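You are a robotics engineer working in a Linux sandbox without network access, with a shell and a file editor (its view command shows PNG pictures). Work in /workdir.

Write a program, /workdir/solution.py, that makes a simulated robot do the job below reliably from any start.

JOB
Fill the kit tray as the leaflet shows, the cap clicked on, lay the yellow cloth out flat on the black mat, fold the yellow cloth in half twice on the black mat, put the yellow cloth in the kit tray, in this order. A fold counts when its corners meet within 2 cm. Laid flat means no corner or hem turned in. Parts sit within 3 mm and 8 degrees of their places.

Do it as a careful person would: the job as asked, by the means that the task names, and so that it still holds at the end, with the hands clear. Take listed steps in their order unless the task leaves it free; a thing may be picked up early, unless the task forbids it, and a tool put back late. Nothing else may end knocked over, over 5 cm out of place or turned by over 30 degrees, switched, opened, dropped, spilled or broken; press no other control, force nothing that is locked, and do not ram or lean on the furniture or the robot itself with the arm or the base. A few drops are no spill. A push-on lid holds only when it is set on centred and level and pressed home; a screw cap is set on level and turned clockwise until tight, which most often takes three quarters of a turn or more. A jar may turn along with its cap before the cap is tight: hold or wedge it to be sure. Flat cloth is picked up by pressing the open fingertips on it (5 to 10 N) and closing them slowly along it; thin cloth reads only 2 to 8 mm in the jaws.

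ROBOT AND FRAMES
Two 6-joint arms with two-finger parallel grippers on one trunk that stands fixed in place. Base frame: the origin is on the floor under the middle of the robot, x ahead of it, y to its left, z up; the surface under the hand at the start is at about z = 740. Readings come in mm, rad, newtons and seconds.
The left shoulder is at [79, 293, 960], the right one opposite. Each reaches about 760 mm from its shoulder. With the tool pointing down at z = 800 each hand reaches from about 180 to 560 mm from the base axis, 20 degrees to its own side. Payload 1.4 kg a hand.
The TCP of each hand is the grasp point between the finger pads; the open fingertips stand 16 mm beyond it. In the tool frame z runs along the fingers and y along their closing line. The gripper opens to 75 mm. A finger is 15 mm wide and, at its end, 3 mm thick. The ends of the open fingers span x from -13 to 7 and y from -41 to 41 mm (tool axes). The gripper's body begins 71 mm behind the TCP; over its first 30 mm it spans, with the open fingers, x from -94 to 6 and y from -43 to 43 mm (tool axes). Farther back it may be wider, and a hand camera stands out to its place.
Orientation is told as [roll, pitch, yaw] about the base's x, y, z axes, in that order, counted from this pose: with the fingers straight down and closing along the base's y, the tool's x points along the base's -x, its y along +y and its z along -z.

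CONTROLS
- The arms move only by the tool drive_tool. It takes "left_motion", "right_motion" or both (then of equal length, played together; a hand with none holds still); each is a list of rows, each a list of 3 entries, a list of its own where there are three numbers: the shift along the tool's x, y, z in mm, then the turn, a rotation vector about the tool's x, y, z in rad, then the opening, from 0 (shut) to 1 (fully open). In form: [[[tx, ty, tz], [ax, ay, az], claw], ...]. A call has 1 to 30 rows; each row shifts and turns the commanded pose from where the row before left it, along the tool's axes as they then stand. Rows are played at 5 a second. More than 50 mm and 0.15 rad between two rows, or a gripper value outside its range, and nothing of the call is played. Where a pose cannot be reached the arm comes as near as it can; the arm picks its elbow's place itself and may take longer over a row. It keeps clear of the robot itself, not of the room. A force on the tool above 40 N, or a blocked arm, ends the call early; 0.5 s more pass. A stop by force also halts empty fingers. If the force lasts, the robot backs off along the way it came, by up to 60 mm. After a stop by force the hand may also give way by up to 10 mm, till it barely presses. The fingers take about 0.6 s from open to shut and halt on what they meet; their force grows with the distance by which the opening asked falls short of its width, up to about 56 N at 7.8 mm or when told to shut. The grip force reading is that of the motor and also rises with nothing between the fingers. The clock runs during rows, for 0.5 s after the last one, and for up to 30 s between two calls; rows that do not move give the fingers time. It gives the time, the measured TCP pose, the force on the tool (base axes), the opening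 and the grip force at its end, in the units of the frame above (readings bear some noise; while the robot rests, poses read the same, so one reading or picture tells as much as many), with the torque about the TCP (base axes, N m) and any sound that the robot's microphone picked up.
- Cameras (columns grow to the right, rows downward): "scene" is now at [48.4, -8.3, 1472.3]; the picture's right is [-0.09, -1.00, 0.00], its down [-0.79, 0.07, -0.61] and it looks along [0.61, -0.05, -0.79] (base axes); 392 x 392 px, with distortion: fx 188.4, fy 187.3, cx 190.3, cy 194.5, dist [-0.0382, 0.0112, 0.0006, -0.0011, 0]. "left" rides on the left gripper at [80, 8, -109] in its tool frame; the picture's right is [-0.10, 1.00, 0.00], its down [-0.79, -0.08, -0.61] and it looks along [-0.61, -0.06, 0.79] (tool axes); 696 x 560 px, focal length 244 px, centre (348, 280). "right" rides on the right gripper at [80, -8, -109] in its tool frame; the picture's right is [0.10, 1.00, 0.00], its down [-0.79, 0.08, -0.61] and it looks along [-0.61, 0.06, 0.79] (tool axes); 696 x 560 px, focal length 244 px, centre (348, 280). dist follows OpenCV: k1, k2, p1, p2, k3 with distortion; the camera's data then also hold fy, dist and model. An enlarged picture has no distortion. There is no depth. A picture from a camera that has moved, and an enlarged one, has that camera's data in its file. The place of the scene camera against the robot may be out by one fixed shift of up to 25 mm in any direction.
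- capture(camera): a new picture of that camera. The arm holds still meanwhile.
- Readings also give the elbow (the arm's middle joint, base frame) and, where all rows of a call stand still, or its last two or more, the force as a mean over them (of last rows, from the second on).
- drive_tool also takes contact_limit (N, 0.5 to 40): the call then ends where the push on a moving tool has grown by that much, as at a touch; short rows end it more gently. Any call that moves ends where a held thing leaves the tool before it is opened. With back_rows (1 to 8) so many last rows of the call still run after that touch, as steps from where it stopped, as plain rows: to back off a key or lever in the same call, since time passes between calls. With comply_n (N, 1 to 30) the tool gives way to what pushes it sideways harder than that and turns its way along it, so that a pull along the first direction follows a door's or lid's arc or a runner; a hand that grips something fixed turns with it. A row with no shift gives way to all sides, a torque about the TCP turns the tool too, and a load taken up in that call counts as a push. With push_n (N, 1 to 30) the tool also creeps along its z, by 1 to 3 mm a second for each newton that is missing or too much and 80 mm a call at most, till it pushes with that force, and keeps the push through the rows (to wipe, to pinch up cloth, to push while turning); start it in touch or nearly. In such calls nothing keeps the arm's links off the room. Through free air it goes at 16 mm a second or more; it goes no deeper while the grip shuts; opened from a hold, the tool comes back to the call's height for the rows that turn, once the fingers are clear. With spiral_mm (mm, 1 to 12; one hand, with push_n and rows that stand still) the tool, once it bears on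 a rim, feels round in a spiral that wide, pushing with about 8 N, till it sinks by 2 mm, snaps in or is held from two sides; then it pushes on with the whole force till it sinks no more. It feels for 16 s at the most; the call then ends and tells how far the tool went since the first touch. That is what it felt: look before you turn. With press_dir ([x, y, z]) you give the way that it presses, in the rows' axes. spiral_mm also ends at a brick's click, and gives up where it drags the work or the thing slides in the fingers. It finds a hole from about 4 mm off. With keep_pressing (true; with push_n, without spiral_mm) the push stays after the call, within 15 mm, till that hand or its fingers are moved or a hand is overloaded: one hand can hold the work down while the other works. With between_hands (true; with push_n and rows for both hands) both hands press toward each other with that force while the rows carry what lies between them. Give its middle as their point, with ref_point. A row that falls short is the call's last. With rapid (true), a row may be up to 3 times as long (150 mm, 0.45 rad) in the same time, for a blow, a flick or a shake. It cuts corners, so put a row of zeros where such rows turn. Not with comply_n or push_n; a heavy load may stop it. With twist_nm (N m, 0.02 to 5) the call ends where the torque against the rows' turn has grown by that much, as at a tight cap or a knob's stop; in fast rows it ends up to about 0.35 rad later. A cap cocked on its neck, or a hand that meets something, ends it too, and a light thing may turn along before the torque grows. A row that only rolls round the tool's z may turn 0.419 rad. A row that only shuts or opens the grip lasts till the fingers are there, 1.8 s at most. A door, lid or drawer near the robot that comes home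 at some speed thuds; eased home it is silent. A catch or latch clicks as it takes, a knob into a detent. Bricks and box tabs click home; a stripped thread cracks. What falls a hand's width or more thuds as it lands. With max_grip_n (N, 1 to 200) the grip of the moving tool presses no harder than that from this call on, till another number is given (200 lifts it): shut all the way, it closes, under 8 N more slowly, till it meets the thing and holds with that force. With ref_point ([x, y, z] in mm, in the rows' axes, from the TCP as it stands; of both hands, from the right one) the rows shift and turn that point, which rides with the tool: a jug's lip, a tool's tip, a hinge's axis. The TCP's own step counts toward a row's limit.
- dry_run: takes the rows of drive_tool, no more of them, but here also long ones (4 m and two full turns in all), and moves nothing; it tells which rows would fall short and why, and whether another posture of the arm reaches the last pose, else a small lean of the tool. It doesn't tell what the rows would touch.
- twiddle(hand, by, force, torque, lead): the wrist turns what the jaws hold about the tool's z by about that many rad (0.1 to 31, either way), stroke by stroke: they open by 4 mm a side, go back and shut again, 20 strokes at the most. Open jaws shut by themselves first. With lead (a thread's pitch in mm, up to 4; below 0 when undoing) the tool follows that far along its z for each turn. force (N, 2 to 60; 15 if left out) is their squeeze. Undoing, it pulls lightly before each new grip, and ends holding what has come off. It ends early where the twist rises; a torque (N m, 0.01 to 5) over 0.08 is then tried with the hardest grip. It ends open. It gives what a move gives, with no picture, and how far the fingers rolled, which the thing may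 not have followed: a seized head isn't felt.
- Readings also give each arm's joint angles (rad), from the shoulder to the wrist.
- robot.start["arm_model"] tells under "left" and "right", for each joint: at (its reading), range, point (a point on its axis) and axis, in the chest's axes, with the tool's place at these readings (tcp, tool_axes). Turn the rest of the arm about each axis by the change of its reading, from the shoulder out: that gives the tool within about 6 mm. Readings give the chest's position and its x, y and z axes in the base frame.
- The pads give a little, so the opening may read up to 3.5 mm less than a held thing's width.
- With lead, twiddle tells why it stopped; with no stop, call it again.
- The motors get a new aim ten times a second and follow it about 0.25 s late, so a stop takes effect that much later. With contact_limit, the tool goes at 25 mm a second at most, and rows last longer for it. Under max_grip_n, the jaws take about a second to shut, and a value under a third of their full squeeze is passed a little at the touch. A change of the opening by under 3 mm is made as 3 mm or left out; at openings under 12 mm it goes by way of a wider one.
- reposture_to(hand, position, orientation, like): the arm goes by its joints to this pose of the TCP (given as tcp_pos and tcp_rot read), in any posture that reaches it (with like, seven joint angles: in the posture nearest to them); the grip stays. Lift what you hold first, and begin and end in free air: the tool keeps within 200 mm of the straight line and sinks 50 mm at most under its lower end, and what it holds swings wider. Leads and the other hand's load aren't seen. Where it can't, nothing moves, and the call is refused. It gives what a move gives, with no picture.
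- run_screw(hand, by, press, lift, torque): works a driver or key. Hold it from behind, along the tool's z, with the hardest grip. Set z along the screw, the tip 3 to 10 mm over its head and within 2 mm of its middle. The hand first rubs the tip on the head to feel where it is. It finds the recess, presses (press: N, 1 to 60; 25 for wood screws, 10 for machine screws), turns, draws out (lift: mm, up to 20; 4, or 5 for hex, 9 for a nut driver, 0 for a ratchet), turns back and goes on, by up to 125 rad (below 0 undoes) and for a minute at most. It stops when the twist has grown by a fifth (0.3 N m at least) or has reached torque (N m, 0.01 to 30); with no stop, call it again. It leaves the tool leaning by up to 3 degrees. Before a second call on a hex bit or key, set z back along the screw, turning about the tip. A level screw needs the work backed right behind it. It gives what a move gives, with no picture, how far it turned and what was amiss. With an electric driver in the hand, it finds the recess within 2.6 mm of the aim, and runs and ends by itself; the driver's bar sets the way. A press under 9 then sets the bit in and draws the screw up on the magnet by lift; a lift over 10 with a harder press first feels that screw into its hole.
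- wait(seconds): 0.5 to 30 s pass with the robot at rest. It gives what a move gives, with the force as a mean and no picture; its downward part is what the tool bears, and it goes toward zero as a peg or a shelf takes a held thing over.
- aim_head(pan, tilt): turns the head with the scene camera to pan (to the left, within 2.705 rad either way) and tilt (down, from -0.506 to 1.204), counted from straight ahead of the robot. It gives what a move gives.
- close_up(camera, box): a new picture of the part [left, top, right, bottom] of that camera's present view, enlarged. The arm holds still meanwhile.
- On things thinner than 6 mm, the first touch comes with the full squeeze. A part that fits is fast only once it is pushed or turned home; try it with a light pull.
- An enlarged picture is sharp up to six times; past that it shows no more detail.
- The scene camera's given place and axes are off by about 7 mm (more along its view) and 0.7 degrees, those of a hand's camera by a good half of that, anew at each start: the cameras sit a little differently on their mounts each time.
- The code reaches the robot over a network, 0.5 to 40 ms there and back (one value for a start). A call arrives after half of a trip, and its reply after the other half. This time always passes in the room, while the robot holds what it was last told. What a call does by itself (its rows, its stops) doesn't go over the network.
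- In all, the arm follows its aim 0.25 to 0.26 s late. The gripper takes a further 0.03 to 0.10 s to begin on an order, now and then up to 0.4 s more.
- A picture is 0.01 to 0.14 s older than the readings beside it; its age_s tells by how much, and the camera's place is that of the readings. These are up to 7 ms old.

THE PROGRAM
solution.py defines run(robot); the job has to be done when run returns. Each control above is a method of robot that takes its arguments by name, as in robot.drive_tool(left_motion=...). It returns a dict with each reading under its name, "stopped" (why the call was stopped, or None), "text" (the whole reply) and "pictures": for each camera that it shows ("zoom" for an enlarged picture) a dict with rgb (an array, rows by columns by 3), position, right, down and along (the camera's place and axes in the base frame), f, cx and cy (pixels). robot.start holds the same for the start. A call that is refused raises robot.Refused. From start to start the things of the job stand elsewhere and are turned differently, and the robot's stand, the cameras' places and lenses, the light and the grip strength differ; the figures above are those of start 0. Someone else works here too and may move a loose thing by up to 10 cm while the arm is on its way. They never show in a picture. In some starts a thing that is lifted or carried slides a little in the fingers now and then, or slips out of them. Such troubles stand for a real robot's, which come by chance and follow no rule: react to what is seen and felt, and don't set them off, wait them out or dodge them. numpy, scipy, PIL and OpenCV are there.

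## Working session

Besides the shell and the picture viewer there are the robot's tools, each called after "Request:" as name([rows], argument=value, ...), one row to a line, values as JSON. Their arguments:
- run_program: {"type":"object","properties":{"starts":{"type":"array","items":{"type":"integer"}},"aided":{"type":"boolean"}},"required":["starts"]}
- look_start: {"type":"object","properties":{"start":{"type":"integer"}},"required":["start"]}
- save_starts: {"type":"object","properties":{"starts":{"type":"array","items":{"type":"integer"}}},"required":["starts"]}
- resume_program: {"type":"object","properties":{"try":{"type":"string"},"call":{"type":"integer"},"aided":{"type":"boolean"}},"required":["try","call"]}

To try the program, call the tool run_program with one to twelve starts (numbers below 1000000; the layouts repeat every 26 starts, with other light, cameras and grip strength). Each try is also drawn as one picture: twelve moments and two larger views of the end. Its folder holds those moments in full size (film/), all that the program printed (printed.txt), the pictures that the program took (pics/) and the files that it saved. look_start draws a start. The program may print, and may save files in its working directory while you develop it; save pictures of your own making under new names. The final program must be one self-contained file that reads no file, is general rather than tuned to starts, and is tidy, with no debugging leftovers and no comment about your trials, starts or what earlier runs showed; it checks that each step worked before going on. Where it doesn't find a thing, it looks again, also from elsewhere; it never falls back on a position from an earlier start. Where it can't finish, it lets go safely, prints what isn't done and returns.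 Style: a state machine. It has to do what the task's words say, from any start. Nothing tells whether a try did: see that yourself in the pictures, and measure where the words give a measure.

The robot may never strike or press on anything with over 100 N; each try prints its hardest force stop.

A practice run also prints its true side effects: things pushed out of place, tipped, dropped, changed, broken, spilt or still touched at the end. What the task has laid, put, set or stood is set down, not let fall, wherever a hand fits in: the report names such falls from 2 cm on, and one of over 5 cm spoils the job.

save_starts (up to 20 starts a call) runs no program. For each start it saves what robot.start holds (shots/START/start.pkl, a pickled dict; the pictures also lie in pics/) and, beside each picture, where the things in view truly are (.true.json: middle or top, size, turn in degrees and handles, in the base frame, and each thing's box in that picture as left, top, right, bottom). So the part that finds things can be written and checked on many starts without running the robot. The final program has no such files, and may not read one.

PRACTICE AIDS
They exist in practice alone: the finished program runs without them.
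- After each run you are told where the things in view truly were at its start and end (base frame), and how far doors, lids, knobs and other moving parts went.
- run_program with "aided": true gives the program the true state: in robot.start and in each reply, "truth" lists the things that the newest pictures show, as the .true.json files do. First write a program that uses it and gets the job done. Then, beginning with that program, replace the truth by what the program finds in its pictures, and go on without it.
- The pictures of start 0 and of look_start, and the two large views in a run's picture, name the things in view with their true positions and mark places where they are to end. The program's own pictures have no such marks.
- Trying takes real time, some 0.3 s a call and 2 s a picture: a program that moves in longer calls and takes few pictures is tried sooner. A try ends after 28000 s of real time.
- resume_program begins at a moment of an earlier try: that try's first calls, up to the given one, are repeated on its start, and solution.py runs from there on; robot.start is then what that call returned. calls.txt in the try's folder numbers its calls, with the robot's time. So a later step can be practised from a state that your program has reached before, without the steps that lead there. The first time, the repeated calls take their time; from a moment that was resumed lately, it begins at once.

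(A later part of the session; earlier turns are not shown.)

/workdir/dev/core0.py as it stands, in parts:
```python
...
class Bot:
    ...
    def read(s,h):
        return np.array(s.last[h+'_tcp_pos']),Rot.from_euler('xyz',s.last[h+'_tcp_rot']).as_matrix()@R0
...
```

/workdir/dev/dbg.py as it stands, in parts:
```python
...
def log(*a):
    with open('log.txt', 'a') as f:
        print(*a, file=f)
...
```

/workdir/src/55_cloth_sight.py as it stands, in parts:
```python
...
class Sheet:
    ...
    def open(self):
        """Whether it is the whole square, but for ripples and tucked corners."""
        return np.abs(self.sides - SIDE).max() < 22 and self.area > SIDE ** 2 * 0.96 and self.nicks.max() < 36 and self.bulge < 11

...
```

```bash
cd /workdir; cat src/62_folding.py
```

```text
# ---------------------------------------------------------------- folding the cloth and putting it away

JAW_GAP = 28.0
PIN_GAP = 46.0
CREASE_GAP = 56.0
STRIP_HALF = np.array([63.0, 125.0])
PAD_HALF = np.array([63.0, 63.0])
STRIP_BITE = np.array([22.0, 28.0])         # the lower fingertip's aim: in from the hem, back from its loose corners
PAD_BITE = np.array([31.0, 24.0])
RIDGE = 22.0                                # how far a pinched crease lies inside the jaws


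def jaw_axes(way, tilt, sense):
    """Axes of a hand whose fingers lean towards the heading way, one finger above the other."""
    return hand_axes(way + sense * np.pi / 2, tilt, way)


def jaw_tcp(xy, height, axes, gap=JAW_GAP):
    """The TCP that puts the tip of the lower finger at this place."""
    return tcp_for(at(xy, height), axes) + axes[..., 1] * np.sign(axes[..., 2:, 1]) * (gap / 2 + 3)


def jaw_tip(arm):
    position, axes = arm.pose
    return position - jaw_tcp([0, 0], -TABLE_Z, axes, arm.gap)


class Hem:
    """An open edge of folded cloth, between two of its corners: the end of the fold and the loose corners.

    A finger that is under the fold can run along the hem and so get under all layers at the corners."""

    def __init__(self, corners, folded, loose):
        self.folded, self.loose, self.opposite = corners[folded], corners[loose], corners[(2 * loose - folded) % 4]
        self.inward = unit(corners[(2 * folded - loose) % 4] - self.folded + self.opposite - self.loose)
        self.sense = np.sign(cross2(self.inward, self.loose - self.folded))
        self.along = left_of(self.inward) * self.sense
        self.door = self.folded + self.inward * 22

    def pad(self):
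        """The place of the pad that comes of turning this hem of a strip over, and the ends of the pad's hem at that fold."""
        return Frame(self.opposite - (self.along + self.inward) * PAD_HALF[0], heading(self.along)), (0, 3)[::int(self.sense)]

    def spot(self, bite):
        return self.loose + self.inward * bite[0] - self.along * bite[1]

    def way(self, angle):
        """The heading that is turned by this angle from along the hem towards the cloth."""
        return heading(self.along) - self.sense * angle


class Slip:
    """How one hand gets to grip a hem near its loose corners while the other pins the cloth down."""

    def __init__(self, arm, hem, spot, entry, grip, cost):
        self.arm, self.hem, self.spot, self.entry, self.grip, self.cost = arm, hem, spot, entry, grip, cost
        self.pin = self.poses = self.exit = None

    def axes(self, shares):
        """The hand's axes when its angle and its tilt have gone these shares of the way from the entry to the grip."""
        angle, tilt = self.entry + (self.grip - self.entry) * shares
        return jaw_axes(self.hem.way(angle), tilt, self.hem.sense)

    def doorstep(self, depth):
        return self.hem.door + towards(self.hem.way(self.entry[0])) * depth

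    def turned(self, turn, tilt, twist):
        """The hand's axes when the gripped corners have been turned over, like a page, by this angle."""
        way = self.hem.way(self.grip[0])
        bend = (np.pi / 2 - tilt) * np.cos(turn)
        return (rot_z(twist) @ rot(np.r_[left_of(self.hem.inward), 0] * turn) @ rot(np.r_[left_of(towards(way)), 0] * bend)
                @ jaw_axes(way, np.pi / 2, self.hem.sense))


class FoldHands(SpreadHands):
    """Grips the loose corners of folded cloth between the flats of the fingers, which leaves no crease."""

    SHORT, ALONG, ARC = 10.0, 1.0, 92.0
    LAYING = ((185, 136), (172, 122), (102, 98), (42, 40), (0, 20))      # run and height; the hems meet the mat at a flat angle

    def cheapest(self, arm, axes, cost, stations, **options):
        """The index of the cheapest axes that allow the lower fingertip at each (xy, height, gap), or None."""
        good = np.all([self.rig.allows(arm, jaw_tcp(xy, height, axes, gap), axes, 0.13, 8, skim=14, **options)
                       for xy, height, gap in stations], 0) & (cost < np.inf)
        return np.flatnonzero(good)[cost[good].argmin()] if good.any() else None

    def slip_plans(self, arm, hem, bite, depths):
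        """Ways for a hand to grip a hem near its loose corners, starting with its fingertip at these depths in the door."""
        angle, tilt = grid(np.arange(0.5, 1.01, 0.1), [0.9, 1.0, 1.1])
        cost = 3 * (angle - 0.7) ** 2 + 2 * (1.1 - tilt)
        spot = hem.spot(bite)
        i = self.cheapest(arm, jaw_axes(hem.way(angle), tilt, hem.sense), cost,
                          [(hem.door + towards(hem.way(angle)) * depth, height, JAW_GAP) for depth in depths for height in (0, 45)])
        if i is None:
            return
        entry, entry_cost = np.array([angle[i], tilt[i]]), cost[i]
        angle, tilt = grid(np.arange(0.6, 1.11, 0.1), [0.7, 0.8, 0.9])
        cost = entry_cost + 2 * (angle - 0.8) ** 2 + (0.9 - tilt)
        while (i := self.cheapest(arm, jaw_axes(hem.way(angle), tilt, hem.sense), cost,
                                  [(spot, 0, JAW_GAP), (spot, 5, 3), (spot, 50, 3)])) is not None:
            plan = Slip(arm, hem, spot, entry, np.array([angle[i], tilt[i]]), cost[i])
            if self.cheapest(arm, plan.axes([1, 0])[None], np.zeros(1), [(spot, 0, JAW_GAP)]) is not None:
                yield plan
            cost = np.where(angle < angle[i], cost, np.inf)

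    def plan_page(self, plan):
        """Add the poses that turn the gripped end over, like a page, on to the other end; True if there are any."""
        hem, start = plan.hem, plan.spot
        end = hem.opposite + hem.along * (self.ALONG - STRIP_BITE[1]) - hem.inward * (STRIP_BITE[0] + self.SHORT)
        tilt, twist = grid(np.arange(0.4, 0.91, 0.1), np.arange(-3, 4) * 0.1)
        cost = 0.6 * np.abs(0.8 - tilt) + 8 * twist ** 2
        way = hem.way(-plan.grip[0]) + twist
        out = end + hem.inward * 22 - towards(way) * 8
        i = self.cheapest(plan.arm, jaw_axes(way, tilt, -hem.sense), cost,
                          [(end + hem.inward * 10, 10, 3), (end, 45, 3), (out, 10, 25), (out, 40, 25)])
        if i is None:
            return False
        plan.poses, plan.exit, plan.cost = [], np.r_[out[i] - end, 3], plan.cost + cost[i]
        for turn in np.linspace(0, np.pi, 11)[1:]:
            share = (1 - np.cos(turn)) / 2
            axes = plan.turned(turn, plan.grip[1] if turn < np.pi / 2 else tilt[i], twist[i] * share)
            tip = at(start + (end - start) * share, 14 + self.ARC * np.sin(turn))
            plan.poses.append((tip - axes @ [-3.0, 0.0, TIP], axes))
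        return self.rig.allows(plan.arm, *map(np.array, zip(*plan.poses)), 0.1, 8, skim=14).all()

    def plan_delivery(self, plan, pad, bed):
        """Add the poses that lay the gripped pad in the bed, its far corner first; True if there are any."""
        quarter, skew, twist, tilt = grid(np.arange(4), np.arange(-3, 4) * 0.1, np.arange(-2, 3) * 0.15, np.arange(0.3, 0.91, 0.15))
        cost = 3 * skew ** 2 + 3 * twist ** 2 + 0.5 * np.abs(tilt - 0.65)
        turn = bed.yaw + quarter * np.pi / 2 + skew - pad.yaw
        ahead = towards(heading(pad.xy - plan.spot) + turn)
        end = bed.xy - ahead * (norm(pad.xy - plan.spot) - 2)
        way = plan.hem.way(plan.grip[0]) + turn + twist
        axes = jaw_axes(way, tilt, plan.hem.sense)
        path = [(end + ahead * forward, height, 3) for forward, height in ((75, 185), (75, 135), (35, 55), (0, 16))]
        i = self.cheapest(plan.arm, axes, cost, path + [(end, 16, 20), (end - towards(way) * 20, 45, 20)], ignore=("bed",))
        if i is None:
            return False
        plan.poses = [(jaw_tcp(xy[i], height, axes[i], 3), axes[i]) for xy, height, _ in path]
        plan.exit, plan.cost = np.r_[-towards(way[i]) * 26, 20], plan.cost + cost[i]
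        return True

    def plan_pin(self, plan):
        """Find where and how the other hand can press the cloth down with both fingertips, near the fold; True if it can."""
        rig, hem, arm, other = self.rig, plan.hem, plan.arm, self.rig.other(plan.arm)
        stations = [(plan.doorstep(-20), 50, 0), (plan.doorstep(14), 0, 0), (plan.spot, 0, 1)]
        stations += [(hem.door + (plan.spot - hem.door) * share, 0, [1, 0]) for share in (0.4, 0.7, 1)]
        passing = [arm.balls(jaw_tcp(xy, height, plan.axes(shares)), plan.axes(shares), JAW_GAP) for xy, height, shares in stations]
        passing = np.vstack([centres for centres, _ in passing]), np.hstack([radii for _, radii in passing])
        swing, tilt, depth, opening = grid(np.arange(-6, 7) * 0.3, np.arange(0, 0.91, 0.15), [70, 80, 90, 100], [PIN_GAP, 0])
        yaw = heading(hem.door - other.base) + swing
        axes = hand_axes(yaw, tilt)
        reach = axes[:, :2, 1] * (np.sign(axes[:, :2, 1] @ hem.along) * opening / 2)[:, None]
        spots = hem.folded + hem.inward * depth[:, None] + hem.along * 16 + reach
        cost = (depth - 70) / 60 + 0.5 * (opening == 0) + 0.1 * tilt + 0.02 * swing ** 2
        good = np.abs(depth + 2 * reach @ hem.inward - 88) < 25
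        for height in (0, 62):
            good[good] = rig.allows(other, tcp_for(at(spots[good], height), axes[good]), axes[good], skim=8)
        if good.any():
            cost[good] += crowding(ball_gap(other.balls(tcp_for(at(spots[good]), axes[good]), axes[good], PIN_GAP), passing) + APART - 12)
        i = np.where(good, cost, np.inf).argmin()
        plan.pin, plan.cost = (spots[i], axes[i], opening[i]), plan.cost + cost[i] / 2
        return good[i] and cost[i] < np.inf

    def best_pinned(self, plans):
        return next((plan for plan in sorted(plans, key=lambda plan: plan.cost)[:4] if self.plan_pin(plan)), None)

    def plan_quartering(self, arm, strip, side):
        """A hand's cheapest second fold for a strip whose loose edges lie to this side of its frame's x, or None."""
        hem = Hem(strip.world(box_corners(STRIP_HALF)), *((1, 0) if arm is self.rig.left else (2, 3))[::side])
        return self.best_pinned(filter(self.plan_page, self.slip_plans(arm, hem, STRIP_BITE, (14,))))

    def plan_packing(self, pad, corners, ends, bed):
        """The cheapest way to grip the pad by the hem with these ends and lay it in the bed, or None."""
        plans = [next(self.slip_plans(arm, Hem(corners, *ends), PAD_BITE, (-20, 14)), None) for arm in self.rig.arms]
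        return self.best_pinned([plan for plan in plans if plan and self.plan_delivery(plan, pad, bed)])

    def best_place(self, frame, half, turns, worth, pace):
        """Of the places on the mat for a cloth of this half size, the best as (cost, place, plan), or None.

        worth(place, limit) gives (cost, plan) or None; a shift by pace from frame counts as a cost of 1."""
        mat, places, best = self.rig.mat, [], (3.0, None)
        for x, y, turn in zip(*grid(np.arange(-80, 81, 20), np.arange(-105, 106, 21), turns)):
            place = Frame(mat.world([x, y]), frame.yaw + turn)
            if (np.abs(mat.local(place.world(box_corners(half)))) < MAT_HALF - 16).all():
                places.append(((norm(place.xy - frame.xy) + 100 * abs(turn)) / pace, place))
        for effort, place in sorted(places, key=lambda place: place[0]):
            if effort > best[0] - 0.1:
                break
            found = worth(place, best[0] - effort)
            if found is not None and effort + found[0] < best[0]:
                best = (effort + found[0], place, found[1])
        return best[1] and best

    def plan_shove(self, pad, ends, bed):
        """The place and the shove that bring the pad to where it can be gripped well, or None."""
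        def worth(place, limit):
            plan = self.plan_packing(place, place.world(box_corners(PAD_HALF)), ends, bed)
            if plan is None or 2 * plan.cost > limit:
                return None
            turn = wrap(place.yaw - pad.yaw)
            track = np.linspace(pad.xy, place.xy, int(max(abs(turn) / 0.09, norm(place.xy - pad.xy) / 12)) + 2)
            shoves = [(shove[0], {arm: track}, shove[1]) for arm in self.rig.arms if (shove := self.shove_plan({arm: track}, turn))]
            return (2 * plan.cost, min(shoves, key=lambda shove: shove[0])[1:]) if shoves else None

        return self.best_place(pad, PAD_HALF, np.arange(-12, 13) * 0.25, worth, 400.0)

    def plan_halving(self, corners, bed):
        """How two hands pinch the flat cloth on its middle line and lay it down doubled, or None.

        Gives the spots, the postures, the turn, the paths and the plan for the second fold."""
        left, right = self.rig.arms
        middles, options = (corners + np.roll(corners, -1, 0)) / 2, []
        for i, side, folder in itertools.product(range(4), (1, -1), self.rig.arms):
            line = unit(middles[i] - middles[i - 2])
            spots = {left: middles[i] - line * 18, right: middles[i - 2] + line * 18}
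            frame, span = Frame(corners.mean(0), heading(line) - np.pi / 2), norm(spots[left] - spots[right]) / 2 - 1
            pinch = self.plan(spots, dict.fromkeys(spots, left_of(line)), senses={folder: -folder.side})
            if pinch is None:
                continue

            def worth(place, limit):
                fold = self.plan_quartering(folder, place, side)
                if fold is None or fold.cost > limit:
                    return None
                paths = {arm: [at(place.world([side * (back + RIDGE - STRIP_HALF[0]), arm.side * span]), height)
                               for back, height in self.LAYING] for arm in spots}
                turn = place.yaw - frame.yaw
                return fold.cost + self.carry_cost(paths, turn, trail=fold.hem.along), (spots, pinch[1], turn, paths, fold)

            self.adopt(pinch[1])
            found = self.best_place(frame, STRIP_HALF, np.arange(-6, 7) * 0.2, worth, 600.0)
            if found is not None:
                options.append((pinch[0] + found[0], found[2]))
        best = (np.inf, None)
        for cost, plan in sorted(options, key=lambda option: option[0]):
            if cost + 0.3 < best[0]:
                packing = self.plan_shove(*plan[-1].hem.pad(), bed) or (4.0,)
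                best = min(best, (cost + packing[0] / 2, plan), key=lambda option: option[0])
        return best[1]

    def flaps(self, arm, inward):
        """How far the pinched cloth reaches to the left and to the right of a line that runs inward from the fingers."""
        view, steps = self.rig.hand_view(arm), np.arange(70, 135, 0.5)
        points = self.touch(arm) + inward * np.arange(0, 31, 5)[:, None, None] + left_of(inward) * np.outer([1, -1], steps)[:, None, :, None]
        pixels = view.project(at(points, 2))
        reaches = steps[0] + 0.5 * (sample(yellowness(view.rgb), pixels) > 0.6).sum(-1)
        seen = view.sees(pixels).all(-1); SNAP2(view, 'flaps_' + arm.name, pixels)
        return np.array([np.median(side[good]) for side, good in zip(reaches, seen)]) if seen.any(1).all() else None

    def halve(self, spots, ways, turn, paths, fold):
        """Make the first fold, and leave one finger under its end; False if the cloth was not caught."""
        rig, arm = self.rig, fold.arm
        self.approach(spots, ways, CREASE_GAP)
        if not self.pinch(spots, CREASE_GAP):
            self.spread({hand: self.axes[hand][:2, 1] for hand in spots}, 20)
            return False
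        for hand in spots: inward = unit(spots[rig.other(hand)] - spots[hand]); log('   flaps', hand.name, self.flaps(hand, inward), 'gap', hand.gap, 'lead', -np.sign(left_of(inward) @ rot_z(-turn)[:2, :2] @ fold.hem.along)); FLAPS(hand, inward)
        self.carry({hand: [self.tip(hand) + UP * 130, path[0]] for hand, path in paths.items()}, turn)
        HANG(fold)
        self.carry({hand: path[1:] for hand, path in paths.items()}, trail=fold.hem.along)
        rig.settle(*spots)
        log('   lean', [(hand.name, (hand.goal[1][:2, 2] @ fold.hem.along).round(2), (hand.goal[1][:2, 2] @ fold.hem.inward).round(2)) for hand in spots]); REL('laid', fold)
        if not self.holds(*spots):
            return False
        tip, axes = jaw_tip(arm), arm.goal[1]
        gaps = np.linspace(3, JAW_GAP, 6)
        rig.play({arm: rig.joint_path(arm, [(jaw_tcp(tip, tip[2] - TABLE_Z, axes, gap), axes) for gap in gaps])}, {arm: gaps / FULL_GAP})
        self.holding.discard(arm)
        self.follow({arm: [(jaw_tcp(fold.doorstep(26), 6, fold.axes(0)), fold.axes(0))]}, step=12); REL('swivel', fold)
        self.withdraw(rig.other(arm))
        return True

    def skim(self, arm, stations, rows):
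        """Take the lower fingertip through (xy, height, axes), a few at a time, holding it to its line.

        A fingertip that touches the mat digs in, so it is raised a little whenever it does."""
        lead, first, raised = np.zeros(3), 0, 0.0
        while first < len(stations):
            part = stations[first:first + rows]
            path = self.rig.joint_path(arm, [(jaw_tcp(xy, height + raised, axes) + lead, axes) for xy, height, axes in part])
            if self.rig.play({arm: path}, contact_limit=16):
                lead = lead + np.clip(0.6 * (at(part[-1][0], part[-1][1] + raised) - jaw_tip(arm)), -1.5, 1.5)
                first, raised = first + rows, raised + 0.7 * (arm.force[2] > 8)
            else:
                raised += 1.0
                self.rig.shift(arm, UP * 2)
            if raised > 4:
                raise Trouble("a finger stuck on the mat")

    def pin(self, plan):
        other, (spot, axes, opening) = self.rig.other(plan.arm), plan.pin
        log('   pin', ((spot - plan.hem.folded) @ np.c_[plan.hem.inward, plan.hem.along]).round(), (axes[:2, 1] @ np.c_[plan.hem.inward, plan.hem.along]).round(1), opening)
        self.approach({other: spot}, {other: (0, axes)}, opening)
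        self.hover({other: spot}, 25)
        self.rig.settle(other, within=3)
        self.hover({other: spot}, 4, step=7)
        self.slide({other: (spot, spot)}, 8, rows=2)

    def feel_floor(self, arm, xy, axes):
        """Touch the mat with the lower fingertip; gives the height at which that seems to be."""
        touch = self.rig.joint_path(arm, [(jaw_tcp(xy, 0, axes), axes)])[0]
        self.rig.play({arm: [(arm.aim + touch) / 2, touch] + [touch + arm.give(touch, -UP * 5)] * 2})
        return jaw_tip(arm)[2] - TABLE_Z

    def enter(self, plan):
        """Slip the lower finger under the fold from outside; gives the floor's height."""
        rig, arm, axes = self.rig, plan.arm, plan.axes(0)
        outside, inside = plan.doorstep(-20), plan.doorstep(14)
        above, near = rig.joint_path(arm, [(jaw_tcp(outside, height, axes), axes) for height in (50, 12)])
        rig.swing({arm: above}, claws={arm: JAW_GAP / FULL_GAP})
        rig.play({arm: [(above + near) / 2, near]})
        rig.settle(arm)
        floor = self.feel_floor(arm, outside, axes)
        heights = floor + 2.2 + np.array([2.5, 2, 1, 0.5, 0, 0, 0, 0, 0, 0.5, 1, 1])
        self.skim(arm, [(xy, height, axes) for xy, height in zip(np.linspace(outside, inside, 12), heights)], 2)
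        return floor

    def slip(self, plan, floor, thickness):
        """Run the lower finger along the hem and grip; True if the jaws hold all layers, which are at least this thick."""
        rig, arm, hem, other = self.rig, plan.arm, plan.hem, self.rig.other(plan.arm)
        inside = jaw_tip(arm)[:2]
        drift = hem.inward * ((plan.spot - inside) @ hem.inward)
        self.skim(arm, [(inside + (plan.spot - inside - drift) * share + drift * min(3 * share, 1), floor + 3.5,
                         plan.axes([min(3 * share, 1), 0])) for share in np.linspace(0, 1, 13)[1:]], 4)
        shares = np.minimum(np.arange(8) / 5, 1)
        turns, gaps = [plan.axes([1, share]) for share in shares], JAW_GAP + (3 - JAW_GAP) * shares
        shutting = rig.joint_path(arm, [(jaw_tcp(plan.spot, floor + 4, axes, gap), axes) for axes, gap in zip(turns, gaps)])
        rig.play({arm: shutting}, {arm: (gaps - 3) / FULL_GAP})
        self.adopt({arm: (0, turns[-1])})
        self.holding.add(arm)
        log('   slip gap', arm.gap, arm.name, 'cost', round(plan.cost, 2), plan.entry.round(1), plan.grip.round(1), 'floor', round(floor, 1)); REL('slip', plan)
        if not (held := arm.gap >= thickness):
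            self.slip_out(arm, np.r_[-towards(hem.way(plan.grip[0])) * 26, 5])
        self.hover({other: plan.pin[0]}, 6)
        for _ in range(2):
            rig.edge_away(other)
        rig.park(other)
        return held

    def slip_out(self, arm, way):
        """Open the jaws and draw the lower finger this way out from under the cloth."""
        position, axes = arm.goal
        position = position + axes[:, 1] * np.sign(axes[2, 1]) * 8
        self.follow({arm: [(position, axes)]}, claws={arm: 20 / FULL_GAP}, step=4)
        self.holding.discard(arm)
        self.follow({arm: [(position + way, axes)]}, step=8)
        self.rig.play({arm: np.linspace(arm.aim, self.rig.raised(arm, arm.aim, 45), 6)[1:]})

    def far_offset(self, hem):
        """How far the corners at the strip's other end lie from where they usually do, as the scene camera shows it."""
        view = self.rig.scene_view(at(hem.opposite + box_corners([60, 60])))
        offset, steps = np.zeros(2), np.arange(-25, 25, 0.5)
        for way, aside, usual in ((hem.inward, hem.along, 2.0), (hem.along, hem.inward, 8.0)):
            pixels = view.project(at(hem.opposite - aside * np.arange(12, 33, 4)[:, None, None] + way * steps[:, None], 3))
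            reaches = (steps[0] + 0.5 * (sample(yellowness(view.rgb), pixels) > 0.6).sum(-1))[view.sees(pixels).all(-1)]
            if len(reaches) > 2:
                offset += way * np.clip(np.median(reaches) - usual, -12, 12)
        log('   far', (offset @ np.c_[hem.inward, hem.along]).round(1)); SNAP2(view, 'far', pixels[None])
        return offset

    def quarter(self, plan):
        """With a finger under the strip's end, make the second fold; False if the jaws did not get both layers."""
        self.pin(plan); REL('pinned', plan); MARK('pinned', plan=plan)
        if not self.slip(plan, self.feel_floor(plan.arm, plan.doorstep(26), plan.axes(0)), 1.9):
            return False
        offsets = np.linspace(np.zeros(3), np.r_[self.far_offset(plan.hem), 0], len(plan.poses))
        poses = [(position + offset, axes) for (position, axes), offset in zip(plan.poses, offsets)]
        reachable = self.rig.allows(plan.arm, *map(np.array, zip(*poses)), 0.03, 4, skim=14).all()
        MARK('slip', plan=plan); self.follow({plan.arm: poses if reachable else plan.poses})
        self.rig.settle(plan.arm); REL('down', plan)
        self.slip_out(plan.arm, plan.exit); REL('out', plan)
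        return True

    def deliver(self, plan):
        """Grip the pad and lay it in the bed; False if the jaws did not get all layers."""
        rig, arm = self.rig, plan.arm
        MARK('pad', plan=plan); self.pin(plan)
        if not self.slip(plan, self.enter(plan), 3.9):
            return False
        rig.shift(arm, UP * 45)
        rig.swing({arm: rig.joint_path(arm, plan.poses[:1])[0]}); CLOTH('   over')
        self.follow({arm: plan.poses[1:]}, step=12)
        rig.settle(arm); CLOTH('   down')
        self.slip_out(arm, plan.exit)
        return True
```

```bash
cd /workdir; cat > off/pads.py <<'E'
import glob,re,sys
rows=[]
for f in sorted(glob.glob('runs/1[5-9]*/log.txt')):
    if int(f.split('/')[1][:3])<int(sys.argv[1]): continue
    L=open(f).read().split('\n'); st=None
    for i,l in enumerate(L):
        if l.startswith('STATE'): st=l.split()[1]
        if l.startswith('  truth') and st in('pack','inspect') and L[i+1].startswith('#'):
            m=re.search(r'top ([\d.]+) open ([\d.]+) pairs (\[.*\])',l)
            rows.append((st,max(eval(m[3])),f.split('/')[1],m[1],L[i+1].split(' ',3)[3]))
for r in sorted(rows): print(*r)
E
python3 off/pads.py 160 | cut -c1-170; cat src/55_cloth_sight.py | sed -n 75,132p
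```

```text
inspect 7 174_start112 20.0 area 15907 sides [121. 123. 124. 125.] diag [177. 172.] nicks [0.8 0.2 1.2 0.2] bulge 1.2
inspect 10 169_start43 21.0 area 15586 sides [119. 124. 122. 120.] diag [171. 171.] nicks [2.7 2.7 3.3 1. ] bulge 5.7
inspect 11 174_start147 25.0 area 16362 sides [138. 122. 124. 119.] diag [178. 178.] nicks [8.9 2.  3.6 0.6] bulge 6.5
inspect 12 173_start121 23.0 area 15486 sides [122. 119. 124. 121.] diag [167. 176.] nicks [2.9 0.9 1.2 0.2] bulge 6.8
inspect 13 174_start140 21.0 area 16359 sides [126. 122. 125. 126.] diag [174. 179.] nicks [0.6 0.9 0.5 2.7] bulge 2.2
inspect 17 174_start133 30.0 area 14947 sides [126. 128. 104. 120.] diag [175. 162.] nicks [2.  1.2 0.4 0.6] bulge 22.7
inspect 18 174_start137 30.0 area 15417 sides [126. 122. 114. 125.] diag [167. 177.] nicks [1.  0.7 0.7 0.9] bulge 2.3
inspect 19 173_start124 30.0 area 14483 sides [124.  99. 117. 130.] diag [151. 178.] nicks [0.9 1.9 0.2 7.5] bulge 32.5
inspect 22 166_start52 28.0 area 15416 sides [134. 132. 114. 109.] diag [167. 177.] nicks [7.1 8.2 1.5 1.7] bulge 5.8
inspect 22 173_start128 22.0 area 16856 sides [123. 127. 130. 127.] diag [173. 185.] nicks [1.5 3.6 0.4 4.3] bulge 5.9
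inspect 26 170_start98 31.0 area 15161 sides [125. 112. 118. 124.] diag [174. 165.] nicks [4.8 1.4 2.2 1.1] bulge 4.5
inspect 32 173_start111 32.0 area 14550 sides [117. 127. 111. 121.] diag [165. 171.] nicks [2.8 4.4 2.7 1.2] bulge 5.4
inspect 32 173_start114 24.0 area 15942 sides [138. 125. 120. 116.] diag [176. 176.] nicks [12.1  4.7  2.4  1.2] bulge 2.3
inspect 40 170_start41 32.0 area 15654 sides [131. 125. 118. 121.] diag [168. 181.] nicks [2.8 5.6 2.8 4. ] bulge 5.3
inspect 51 174_start150 47.0 area 14412 sides [145. 122.  77. 126.] diag [167. 159.] nicks [2.9 1.6 0.5 0.4] bulge 21.4
inspect 52 173_start127 28.0 area 17213 sides [126. 165. 141.  97.] diag [202. 163.] nicks [ 1.6  9.8 24.4  3.3] bulge 21.1
inspect 117 174_start131 48.0 area 11499 sides [ 15. 174. 123. 133.] diag [176. 142.] nicks [ 0.8  1.5 19.3  0.8] bulge 22.2
pack 9 169_start43 19.0 area 16989 sides [130. 124. 133. 125.] diag [182. 180.] nicks [0.7 2.8 1.5 4. ] bulge 3.8
pack 9 174_start150 29.0 area 15276 sides [126. 122. 122. 110.] diag [173. 167.] nicks [0.1 0.2 0.1 0.2] bulge 4.3
pack 10 174_start112 22.0 area 17117 sides [133. 126. 130. 121.] diag [175. 186.] nicks [1.  1.7 3.5 0.2] bulge 9.9
pack 11 169_start43 16.0 area 17068 sides [128. 122. 136. 127.] diag [182. 181.] nicks [0.3 1.7 3.6 5.6] bulge 2.9
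pack 11 174_start112 16.0 area 17197 sides [137. 122. 128. 128.] diag [179. 185.] nicks [3.9 2.7 1.4 1.3] bulge 3.8
pack 11 174_start140 16.0 area 17325 sides [131. 126. 129. 130.] diag [183. 181.] nicks [4.2 0.1 0.5 0.3] bulge 2.4
pack 12 173_start121 23.0 area 16889 sides [129. 123. 132. 125.] diag [177. 183.] nicks [0.4 2.5 3.5 4.5] bulge 5.6
pack 12 174_start150 30.0 area 16978 sides [136. 126. 132. 116.] diag [181. 180.] nicks [5.8 1.  1.2 1.8] bulge 3.4
pack 13 166_start52 24.0 area 17653 sides [140. 122. 131. 128.] diag [187. 182.] nicks [7.3 0.3 3.5 0.4] bulge 2.8
pack 13 167_start53 22.0 area 17181 sides [131. 128. 144. 117.] diag [181. 187.] nicks [ 1.   4.8  8.6 13.8] bulge 4.6
pack 13 174_start140 17.0 area 17317 sides [131. 124. 132. 128.] diag [183. 182.] nicks [4.3 0.4 2.2 0.2] bulge 2.5
pack 15 167_start53 23.0 area 16033 sides [133. 123. 114. 123.] diag [187. 161.] nicks [ 4.   0.2 12.8  0.4] bulge 23.6
pack 15 173_start121 23.0 area 16951 sides [132. 123. 129. 125.] diag [178. 182.] nicks [1.1 3.1 1.8 4.5] bulge 4.8
pack 15 173_start124 24.0 area 16451 sides [126. 122. 126. 127.] diag [178. 176.] nicks [0.9 8.5 1.2 2.7] bulge 2.3
pack 15 173_start124 25.0 area 17262 sides [133. 122. 131. 130.] diag [186. 178.] nicks [8.4 7.6 3.2 2.1] bulge 4.5
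pack 15 174_start133 16.0 area 16758 sides [130. 122. 126. 127.] diag [180. 177.] nicks [4.4 0.2 0.3 0.2] bulge 3.4
pack 16 166_start52 16.0 area 17815 sides [143. 125. 129. 128.] diag [186. 186.] nicks [7.4 5.  2.9 0.5] bulge 3.5
pack 16 167_start53 25.0 area 17414 sides [135. 123. 131. 130.] diag [181. 186.] nicks [0.4 3.7 0.1 6.9] bulge 4.5
pack 16 174_start147 21.0 area 16739 sides [128. 124. 127. 127.] diag [176. 181.] nicks [0.1 0.5 0.3 2.6] bulge 5.3
pack 17 167_start53 21.0 area 17194 sides [128. 126. 141. 124.] diag [180. 187.] nicks [ 0.9  3.7  8.6 11. ] bulge 2.5
pack 17 174_start133 19.0 area 16521 sides [129. 126. 125. 122.] diag [178. 177.] nicks [1.  0.5 0.1 0.9] bulge 2.5
pack 18 174_start147 23.0 area 16807 sides [131. 125. 126. 123.] diag [177. 180.] nicks [0.2 1.  0.3 3.4] bulge 4.6
pack 19 167_start53 21.0 area 17366 sides [131. 126. 134. 129.] diag [183. 184.] nicks [ 0.9  0.7  4.6 11. ] bulge 2.5
pack 19 173_start128 18.0 area 17207 sides [135. 126. 129. 125.] diag [181. 183.] nicks [9.3 2.8 0.5 0.9] bulge 1.4
pack 19 174_start137 21.0 area 16920 sides [126. 126. 132. 124.] diag [178. 182.] nicks [0.6 3.1 2.1 1.5] bulge 4.3
pack 20 167_start53 22.0 area 17485 sides [130. 141. 126. 127.] diag [190. 180.] nicks [ 2.8  4.5 10.4  0.3] bulge 1.7
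pack 20 174_start131 21.0 area 17499 sides [129. 143. 124. 124.] diag [182. 184.] nicks [0.4 3.2 0.7 0.2] bulge 4.0
pack 20 174_start137 21.0 area 17208 sides [126. 128. 134. 126.] diag [179. 184.] nicks [0.7 4.1 3.  0.4] bulge 3.7
pack 21 167_start53 22.0 area 17517 sides [125. 127. 142. 129.] diag [180. 190.] nicks [ 0.3  3.1  5.1 10.8] bulge 3.0
pack 21 167_start53 22.0 area 17599 sides [126. 129. 143. 127.] diag [180. 190.] nicks [ 1.7  3.7  5.1 10.9] bulge 2.7
pack 21 174_start131 21.0 area 17480 sides [129. 138. 125. 127.] diag [183. 183.] nicks [0.3 0.5 0.9 0.2] bulge 4.5
pack 21 174_start137 26.0 area 16888 sides [123. 129. 139. 120.] diag [181. 181.] nicks [0.3 1.3 5.4 5.8] bulge 3.7
pack 22 173_start128 18.0 area 17223 sides [135. 124. 128. 129.] diag [185. 180.] nicks [8.4 0.5 0.3 0.5] bulge 2.9
pack 24 173_start114 17.0 area 17094 sides [129. 127. 130. 127.] diag [180. 183.] nicks [3.4 2.  0.3 2.9] bulge 2.1
pack 25 173_start114 22.0 area 16837 sides [127. 124. 134. 124.] diag [179. 181.] nicks [3.1 0.5 0.4 2.3] bulge 2.1
pack 27 170_start98 17.0 area 16269 sides [123. 123. 126. 126.] diag [178. 173.] nicks [0.3 0.9 0.4 2.3] bulge 2.0
pack 27 170_start98 19.0 area 17402 sides [135. 125. 132. 125.] diag [182. 183.] nicks [2.2 1.3 3.7 1.2] bulge 4.2
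pack 30 164_start43 24.0 area 17042 sides [132. 120. 128. 132.] diag [180. 182.] nicks [1.4 0.9 8.2 9.3] bulge 4.6
pack 36 170_start41 24.0 area 16250 sides [125. 122. 126. 126.] diag [180. 173.] nicks [8.2 2.9 1.9 2.4] bulge 8.6
pack 37 170_start41 20.0 area 16506 sides [127. 122. 125. 128.] diag [184. 171.] nicks [6.2 0.4 2.  1.1] bulge 6.7
pack 42 173_start111 20.0 area 17304 sides [139. 125. 128. 124.] diag [183. 183.] nicks [4.4 2.7 3.1 0.2] bulge 3.2
pack 45 173_start111 18.0 area 17204 sides [140. 124. 126. 127.] diag [181. 183.] nicks [2.9 5.8 2.8 1.5] bulge 4.7
pack 52 173_start127 26.0 area 16782 sides [138. 119. 122. 141.] diag [188. 178.] nicks [21.   2.7  3.2  1.8] bulge 5.3
pack 54 173_start127 27.0 area 17089 sides [133. 120. 129. 142.] diag [191. 178.] nicks [20.3  0.4  5.   3.2] bulge 5.5
    steps = np.arange(-100, 101.0)
    cells = near + np.stack(np.meshgrid(steps, steps, indexing="ij"), -1)
    pixels = view.project(at(cells, 2))
    cloth = (sample(yellowness(view.rgb), pixels) > 0.6) & view.sees(pixels)
    depth = ndimage.distance_transform_edt(ndimage.binary_closing(cloth, iterations=2))
    for line in lines:
        firm = np.min([ndimage.shift(depth, line * share * opening, order=1) for share in (-0.5, 0, 0.5)], 0) >= 9
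        spots = cells[firm & (norm(cells - near) < 65)]
        spots = spots[np.argsort(-spots @ outward)]
        yield spots[np.unique((np.linspace(0, 1, 50) ** 2 * (len(spots) - 1)).astype(int))[:len(spots)]]


class Sheet:
    """The outline of the cloth as it lies, and the four-sided shape that fits it.

    Seen along the heading nearest to yaw, the corners are far left, near left, near right and far right."""

    def __init__(self, outline, yaw=0.0):
        self.outline, self.area = outline, area(outline)
        centre, _, angle = cv2.minAreaRect(outline.astype(np.float32))
        frame = Frame(centre, yaw + wrap(4 * (np.radians(angle) - yaw)) / 4)
        self.tips = (frame.local(outline) @ box_corners([1, 1]).T).argmax(0)
        lines = []
        for first, last in zip(self.tips, np.roll(self.tips, -1)):
            count = max((last - first) % len(outline), 12)
            points = outline[(first + np.arange(count // 10, count - count // 10)) % len(outline)]
            fit = cv2.fitLine(points.astype(np.float32), cv2.DIST_HUBER, 1.0, 0.01, 0.01).ravel().astype(float)
            along = fit[:2] * np.sign(fit[:2] @ (points[-1] - points[0]))
            lines.append((fit[2:] + left_of(along) * OUTLINE_BLUR, along))
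        self.corners = np.array([a + u * cross2(b - a, v) / max(cross2(u, v), 0.3)
                                 for (a, u), (b, v) in zip(lines[-1:] + lines, lines)])
        self.centre = self.corners.mean(0)
        self.edges = np.roll(self.corners, -1, 0) - self.corners
        self.sides = norm(self.edges)
        self.diagonals = norm(self.corners[:2] - self.corners[2:])
        self.frame = Frame(self.centre, heading(self.edges[2] - self.edges[0] + left_of(self.edges[1] - self.edges[3])))
        self.half = np.array([self.sides[::2].mean(), self.sides[1::2].mean()]) / 2
        self.nicks = np.array([norm(outline - corner).min() for corner in self.corners])
        misses = np.abs(np.min(cross2(unit(self.edges), outline[:, None] - self.corners), 1) + OUTLINE_BLUR)
        self.bulge = misses[(norm(outline[:, None] - self.corners) > 1.5 * self.nicks + 15).all(1)].max(initial=0)
        sharp = norm(outline[(self.tips + 10) % len(outline)] - outline[self.tips - 10]) < 16.8
        self.nicks[sharp & (self.nicks < 12)] *= 0.4

    @property
    def open(self):
        """Whether it is the whole square, but for ripples and tucked corners."""
        return np.abs(self.sides - SIDE).max() < 22 and self.area > SIDE ** 2 * 0.96 and self.nicks.max() < 36 and self.bulge < 11

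    @property
    def flat(self):
        """Whether it is the whole square, with no corner or hem turned in."""
        return (self.open and np.abs(self.sides - SIDE - 2).max() < 7 and np.ptp(self.diagonals) < 8
                and self.nicks.max() < 5 and self.bulge < 7)

    @property
    def quartered(self):
        """Whether it is folded twice, with the corners meeting."""
        return np.abs(self.half - 65).max() < 12 and 14000 < self.area < 20500 and self.nicks.max() < 13
```

```bash
cd /workdir; for s in 133 112 147 137 140; do echo == $s; awk '/STATE halve/{f=1} f' runs/174_start$s/log.txt | grep -v "STATE\|MARK\|unmoved\|^#\|pinned\|swivel\|lean\|  pin \| flaps [lr]\|bed " | cut -c1-170; done; grep -n "def REL" -A14 dev/f0.py
```

```text
== 133
   halve [135.  99.] [0.83 0.56] right turn -0.2
      true flaps [[-29.0, 93.0], [-27.0, -107.0]]
      true flaps [[-18.0, 107.0], [-18.0, -110.0]]
    hang [[[-18, -12, -109], [-21, 3, -105]], [[22, -26, -105], [23, 7, -96]]] tip z 134
    laid near [1, 2, 2] [4, -2, 1] far [8, -8, 1] [9, -11, 5] tip [21, -107, 16] max 258
   slip gap 2.5 right cost 0.24 [0.7 1.1] [0.8 0.9] floor -1.0
    slip near [3, 6, 11] [7, 3, 8] far [6, -9, 1] [6, -11, 6] tip [25, -27, 7] max 254
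   far [  5.5 -11.5]
    down near [-1, -34, 9] [-8, -9, 12] far [3, -7, 1] [2, -9, 3] tip [-24, -40, 13] max 28
    out near [7, -17, 4] [-4, -7, 12] far [3, -7, 1] [1, -8, 3] tip [2, -47, 57] max 17
  truth [[-120, 135, 4], [-107, 142, 12], [-114, 144, 1], [-112, 142, 3]] top 19.0 open 0.26 pairs [3, 10, 11, 11, 13, 17]
   shove None (np.float64(0.78), array([-40.,  63.]), -1.0, ['right'])
  truth [[-24, 148, 5], [-12, 142, 12], [-15, 149, 1], [-16, 148, 3]] top 16.0 open 0.27 pairs [3, 8, 10, 11, 13, 15]
   slip gap 5.0 right cost 0.24 [0.7 1.1] [0.8 0.9] floor -0.6
    slip near [5, -1, 12] [4, -5, 4] far [-123, 4, 14] [-127, -9, 25] tip [33, -23, 9] max 22
   over [[134, 281, 184], [123, 279, 197], [127, 279, 178], [128, 279, 183]] top 222.0 open 0.15 pairs [5, 6, 9, 15, 17, 19]
   down [[187, 233, 23], [177, 231, 36], [177, 232, 15], [182, 231, 22]] top 59.0 open 0.22 pairs [6, 9, 13, 15, 17, 21]
  truth [[191, 232, 7], [183, 230, 20], [187, 238, 5], [185, 229, 7]] top 30.0 open 0.25 pairs [6, 7, 9, 13, 15, 17]
== 112
   halve [ 101. -126.] [ 1.   -0.02] right turn 0.0
      true flaps [[-13.0, 111.0], [-18.0, -106.0]]
      true flaps [[-22.0, 113.0], [-23.0, -108.0]]
    hang [[[-20, 16, -108], [-21, 16, -112]], [[14, -8, -122], [13, 5, -118]]] tip z 140
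    laid near [-7, -3, 6] [-10, -4, 5] far [-5, 13, 3] [-5, 14, 1] tip [19, -107, 16] max 256
   slip gap 2.5 right cost 0.22 [0.7 1.1] [0.8 0.9] floor -0.7
    slip near [-1, -1, 14] [-4, 0, 12] far [-5, 13, 3] [-5, 14, 1] tip [27, -28, 5] max 250
   far [-1.5  8.8]
    down near [-2, 4, 14] [0, 11, 19] far [-5, 12, 3] [-5, 13, 1] tip [-31, -21, 11] max 19
    out near [4, 9, 3] [-1, 18, 3] far [-5, 12, 3] [-5, 13, 1] tip [-5, -30, 52] max 10
  truth [[123, 123, 3], [118, 119, 1], [117, 119, 3], [114, 128, 3]] top 22.0 open 0.27 pairs [2, 7, 7, 9, 10, 10]
   shove None (np.float64(0.65), array([40., 63.]), -0.75, ['right'])
  truth [[131, 61, 4], [124, 67, 1], [123, 68, 3], [129, 70, 4]] top 16.0 open 0.28 pairs [2, 6, 7, 9, 10, 11]
   slip gap 4.2 right cost 0.21 [0.7 1.1] [0.8 0.9] floor 0.1
    slip near [6, -4, 21] [2, -8, 27] far [-125, -2, 17] [-124, -1, 13] tip [35, -22, 10] max 18
   over [[122, 281, 196], [120, 289, 181], [121, 288, 184], [124, 284, 189]] top 218.0 open 0.14 pairs [3, 7, 8, 10, 14, 17]
   down [[179, 231, 38], [178, 240, 23], [178, 239, 26], [181, 234, 30]] top 60.0 open 0.23 pairs [3, 7, 9, 10, 14, 18]
  truth [[185, 230, 9], [183, 236, 5], [184, 235, 6], [188, 233, 8]] top 20.0 open 0.26 pairs [2, 4, 5, 6, 7, 7]
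== 147
   halve [ 77. 114.] [0.98 0.2 ] left turn 0.2
      true flaps [[-18.0, 111.0], [-15.0, -109.0]]
      true flaps [[-17.0, 112.0], [-18.0, -107.0]]
    hang [[[-13, -5, -110], [-18, 5, -114]], [[12, -1, -108], [15, 12, -90]]] tip z 136
    laid near [-5, 3, 3] [-4, -5, 1] far [-3, 6, 2] [-2, 5, 1] tip [16, -109, 17] max 252
   slip gap 2.3 left cost 0.41 [0.9 1.1] [0.6 0.9] floor -0.8
    slip near [-1, 3, 7] [0, 0, 4] far [-3, 6, 2] [-1, 5, 1] tip [27, -27, 5] max 250
   far [-0.5  0.2]
    down near [1, -1, 11] [0, 2, 11] far [-5, 7, 2] [-3, 5, 1] tip [-30, -31, 10] max 13
    out near [7, -6, 5] [0, 1, 5] far [-6, 6, 2] [-4, 4, 1] tip [-4, -42, 53] max 18
  truth [[122, -139, 5], [131, -124, 2], [130, -126, 1], [127, -131, 5]] top 23.0 open 0.27 pairs [2, 7, 9, 9, 16, 18]
   shove None (np.float64(0.6), array([ 40., -63.]), 0.5, ['left'])
  truth [[125, -86, 5], [126, -70, 2], [126, -71, 1], [125, -75, 5]] top 21.0 open 0.27 pairs [1, 6, 6, 11, 16, 16]
   slip gap 3.9 left cost 0.21 [0.7 1.1] [0.8 0.9] floor 0.6
    slip near [6, -2, 18] [7, 1, 20] far [-121, -4, 21] [-121, -7, 27] tip [40, -22, 10] max 11
   over [[112, 289, 191], [113, 282, 193], [113, 283, 190], [112, 284, 200]] top 228.0 open 0.15 pairs [3, 6, 7, 7, 10, 10]
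   down [[64, 349, 29], [65, 343, 31], [66, 343, 28], [64, 344, 38]] top 66.0 open 0.22 pairs [3, 6, 6, 7, 10, 10]
  truth [[61, 353, 9], [59, 344, 6], [57, 343, 5], [59, 346, 10]] top 25.0 open 0.26 pairs [2, 4, 6, 7, 10, 11]
== 137
   halve [ 101. -126.] [ 1.   -0.02] right turn 0.0
      true flaps [[-17.0, 114.0], [-19.0, -105.0]]
      true flaps [[-18.0, 114.0], [-19.0, -105.0]]
    hang [[[-13, 6, -113], [-6, 13, -113]], [[-3, -23, -97], [5, 28, -99]]] tip z 138
    laid near [-4, -6, 2] [-12, -9, 1] far [-6, 5, 1] [-3, 9, 3] tip [17, -107, 17] max 260
   slip gap 2.5 right cost 0.19 [0.7 1.1] [0.8 0.9] floor -5.6
    slip near [-4, -5, 16] [-10, -4, 11] far [-6, 5, 1] [-3, 9, 3] tip [23, -28, 5] max 258
   far [-2.   3.2]
    down near [-6, 0, 17] [-4, 10, 24] far [-18, 7, 1] [-15, 10, 3] tip [-32, -25, 12] max 27
    out near [-2, 5, 2] [-1, 9, 11] far [-18, 7, 1] [-14, 10, 3] tip [-5, -32, 57] max 20
  truth [[115, 110, 3], [110, 122, 2], [114, 123, 11], [112, 106, 1]] top 21.0 open 0.27 pairs [5, 10, 13, 15, 16, 20]
   shove None (np.float64(0.61), array([40., 63.]), -0.5, ['right'])
  truth [[122, 91, 3], [121, 104, 2], [125, 102, 11], [118, 88, 1]] top 21.0 open 0.27 pairs [5, 10, 13, 14, 16, 19]
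   slip gap 4.9 right cost 0.55 [0.5 1. ] [0.7 0.9] floor -0.4
    slip near [1, -6, 21] [3, -6, 14] far [-123, -17, 21] [-120, -18, 19] tip [34, -24, 8] max 13
TROUBLE a hand was stopped on its way: None
  truth [[122, 90, 2], [121, 104, 2], [124, 102, 9], [118, 83, 1]] top 26.0 open 0.26 pairs [8, 8, 14, 14, 21, 21]
   slip gap 5.3 right cost 0.88 [0.5 0.9] [0.6 0.9] floor 0.2
    slip near [0, -8, 16] [-2, -10, 23] far [-122, -25, 23] [-119, -24, 20] tip [32, -24, 6] max 14
   over [[101, 281, 199], [111, 278, 190], [111, 277, 198], [99, 285, 196]] top 230.0 open 0.16 pairs [5, 8, 11, 14, 15, 15]
   down [[163, 234, 36], [173, 232, 27], [173, 230, 36], [161, 238, 33]] top 67.0 open 0.21 pairs [5, 9, 11, 14, 15, 15]
  truth [[169, 228, 6], [184, 232, 7], [182, 230, 17], [169, 230, 5]] top 30.0 open 0.26 pairs [2, 10, 15, 16, 17, 18]
== 140
   halve [ 102. -126.] [ 1.   -0.01] right turn 0.0
      true flaps [[-20.0, 111.0], [-16.0, -113.0]]
      true flaps [[-19.0, 111.0], [-20.0, -109.0]]
    hang [[[-20, 7, -113], [-20, 13, -109]], [[5, -2, -118], [13, 5, -109]]] tip z 129
    laid near [-2, 1, 3] [-6, -3, 1] far [-4, 10, 1] [2, 9, 1] tip [17, -108, 16] max 258
   slip gap 2.6 right cost 0.27 [0.7 1.1] [0.6 0.9] floor -0.1
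    slip near [0, 0, 8] [-4, -3, 2] far [-4, 9, 1] [1, 8, 1] tip [24, -26, 8] max 255
   far [1.5 0.5]
    down near [0, -2, 9] [0, 7, 12] far [-6, 10, 1] [-1, 9, 2] tip [-28, -28, 12] max 16
    out near [4, 3, 4] [-3, 10, 7] far [-6, 10, 1] [-1, 9, 2] tip [-2, -36, 56] max 13
  truth [[113, 123, 2], [107, 128, 4], [114, 121, 7], [114, 118, 1]] top 17.0 open 0.27 pairs [5, 5, 7, 8, 10, 13]
   shove None (np.float64(0.69), array([40., 63.]), -0.75, ['right'])
  truth [[126, 66, 2], [124, 72, 5], [125, 62, 7], [124, 62, 1]] top 16.0 open 0.28 pairs [5, 6, 6, 7, 10, 11]
   slip gap 5.5 right cost 0.23 [0.7 1.1] [0.8 0.9] floor 0.4
    slip near [6, -2, 16] [7, -1, 18] far [-125, -3, 15] [-130, -10, 28] tip [34, -24, 8] max 16
   over [[123, 284, 190], [124, 286, 191], [115, 281, 202], [120, 286, 189]] top 226.0 open 0.17 pairs [2, 4, 4, 15, 15, 15]
   down [[182, 235, 26], [183, 236, 27], [174, 231, 38], [179, 236, 25]] top 59.0 open 0.24 pairs [2, 3, 4, 15, 15, 15]
  truth [[186, 230, 7], [189, 233, 9], [178, 227, 11], [184, 230, 5]] top 21.0 open 0.27 pairs [3, 5, 7, 9, 9, 13]
52:def REL(name, plan):
53-    C = CLOTH(show=False); h = plan.hem
54-    if C is None: return
55-    f = lambda p, o: [int(round(v)) for v in ((p[:2] - o) @ h.inward, (p[:2] - o) @ h.along, p[2] - 740)]
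56-    if name in ('laid', 'slip') and G.get('plan') is not plan: G['plan'] = plan; G['order'] = np.argsort(norm(C[:, :2] - h.loose))
57-    C = C[G['order']]; o = h.opposite if name in ('down', 'out') else h.loose; tip = jaw_tip(plan.arm)
58-    log('   ', name, 'near', f(C[0], o), f(C[1], o), 'far', f(C[2], h.opposite), f(C[3], h.opposite), 'tip', f(tip, o), 'max', round(max(norm(a - b) for a in C for b in C)))
59-    if G.get('film2'): FILM2(name, plan)
60-def FILM2(name, plan):
61-    rig = G['job'].rig; v = rig.hand_zoom(plan.arm, np.vstack([at(jaw_tip(plan.arm)[:2] + box_corners([45, 45]), h) for h in (0, 30)])); G['k'] = G.get('k', 0) + 1
62-    cv2.imwrite(f"s{G.get('n', 0):02d}z{G['k']:02d}_{name}.png", v.rgb[..., ::-1].astype(np.uint8))
63-def MARK(name, **things):
64-    class P(pickle.Pickler):
65-        def persistent_id(s, o):
66-            if isinstance(o, Spy): return 'robot'
```

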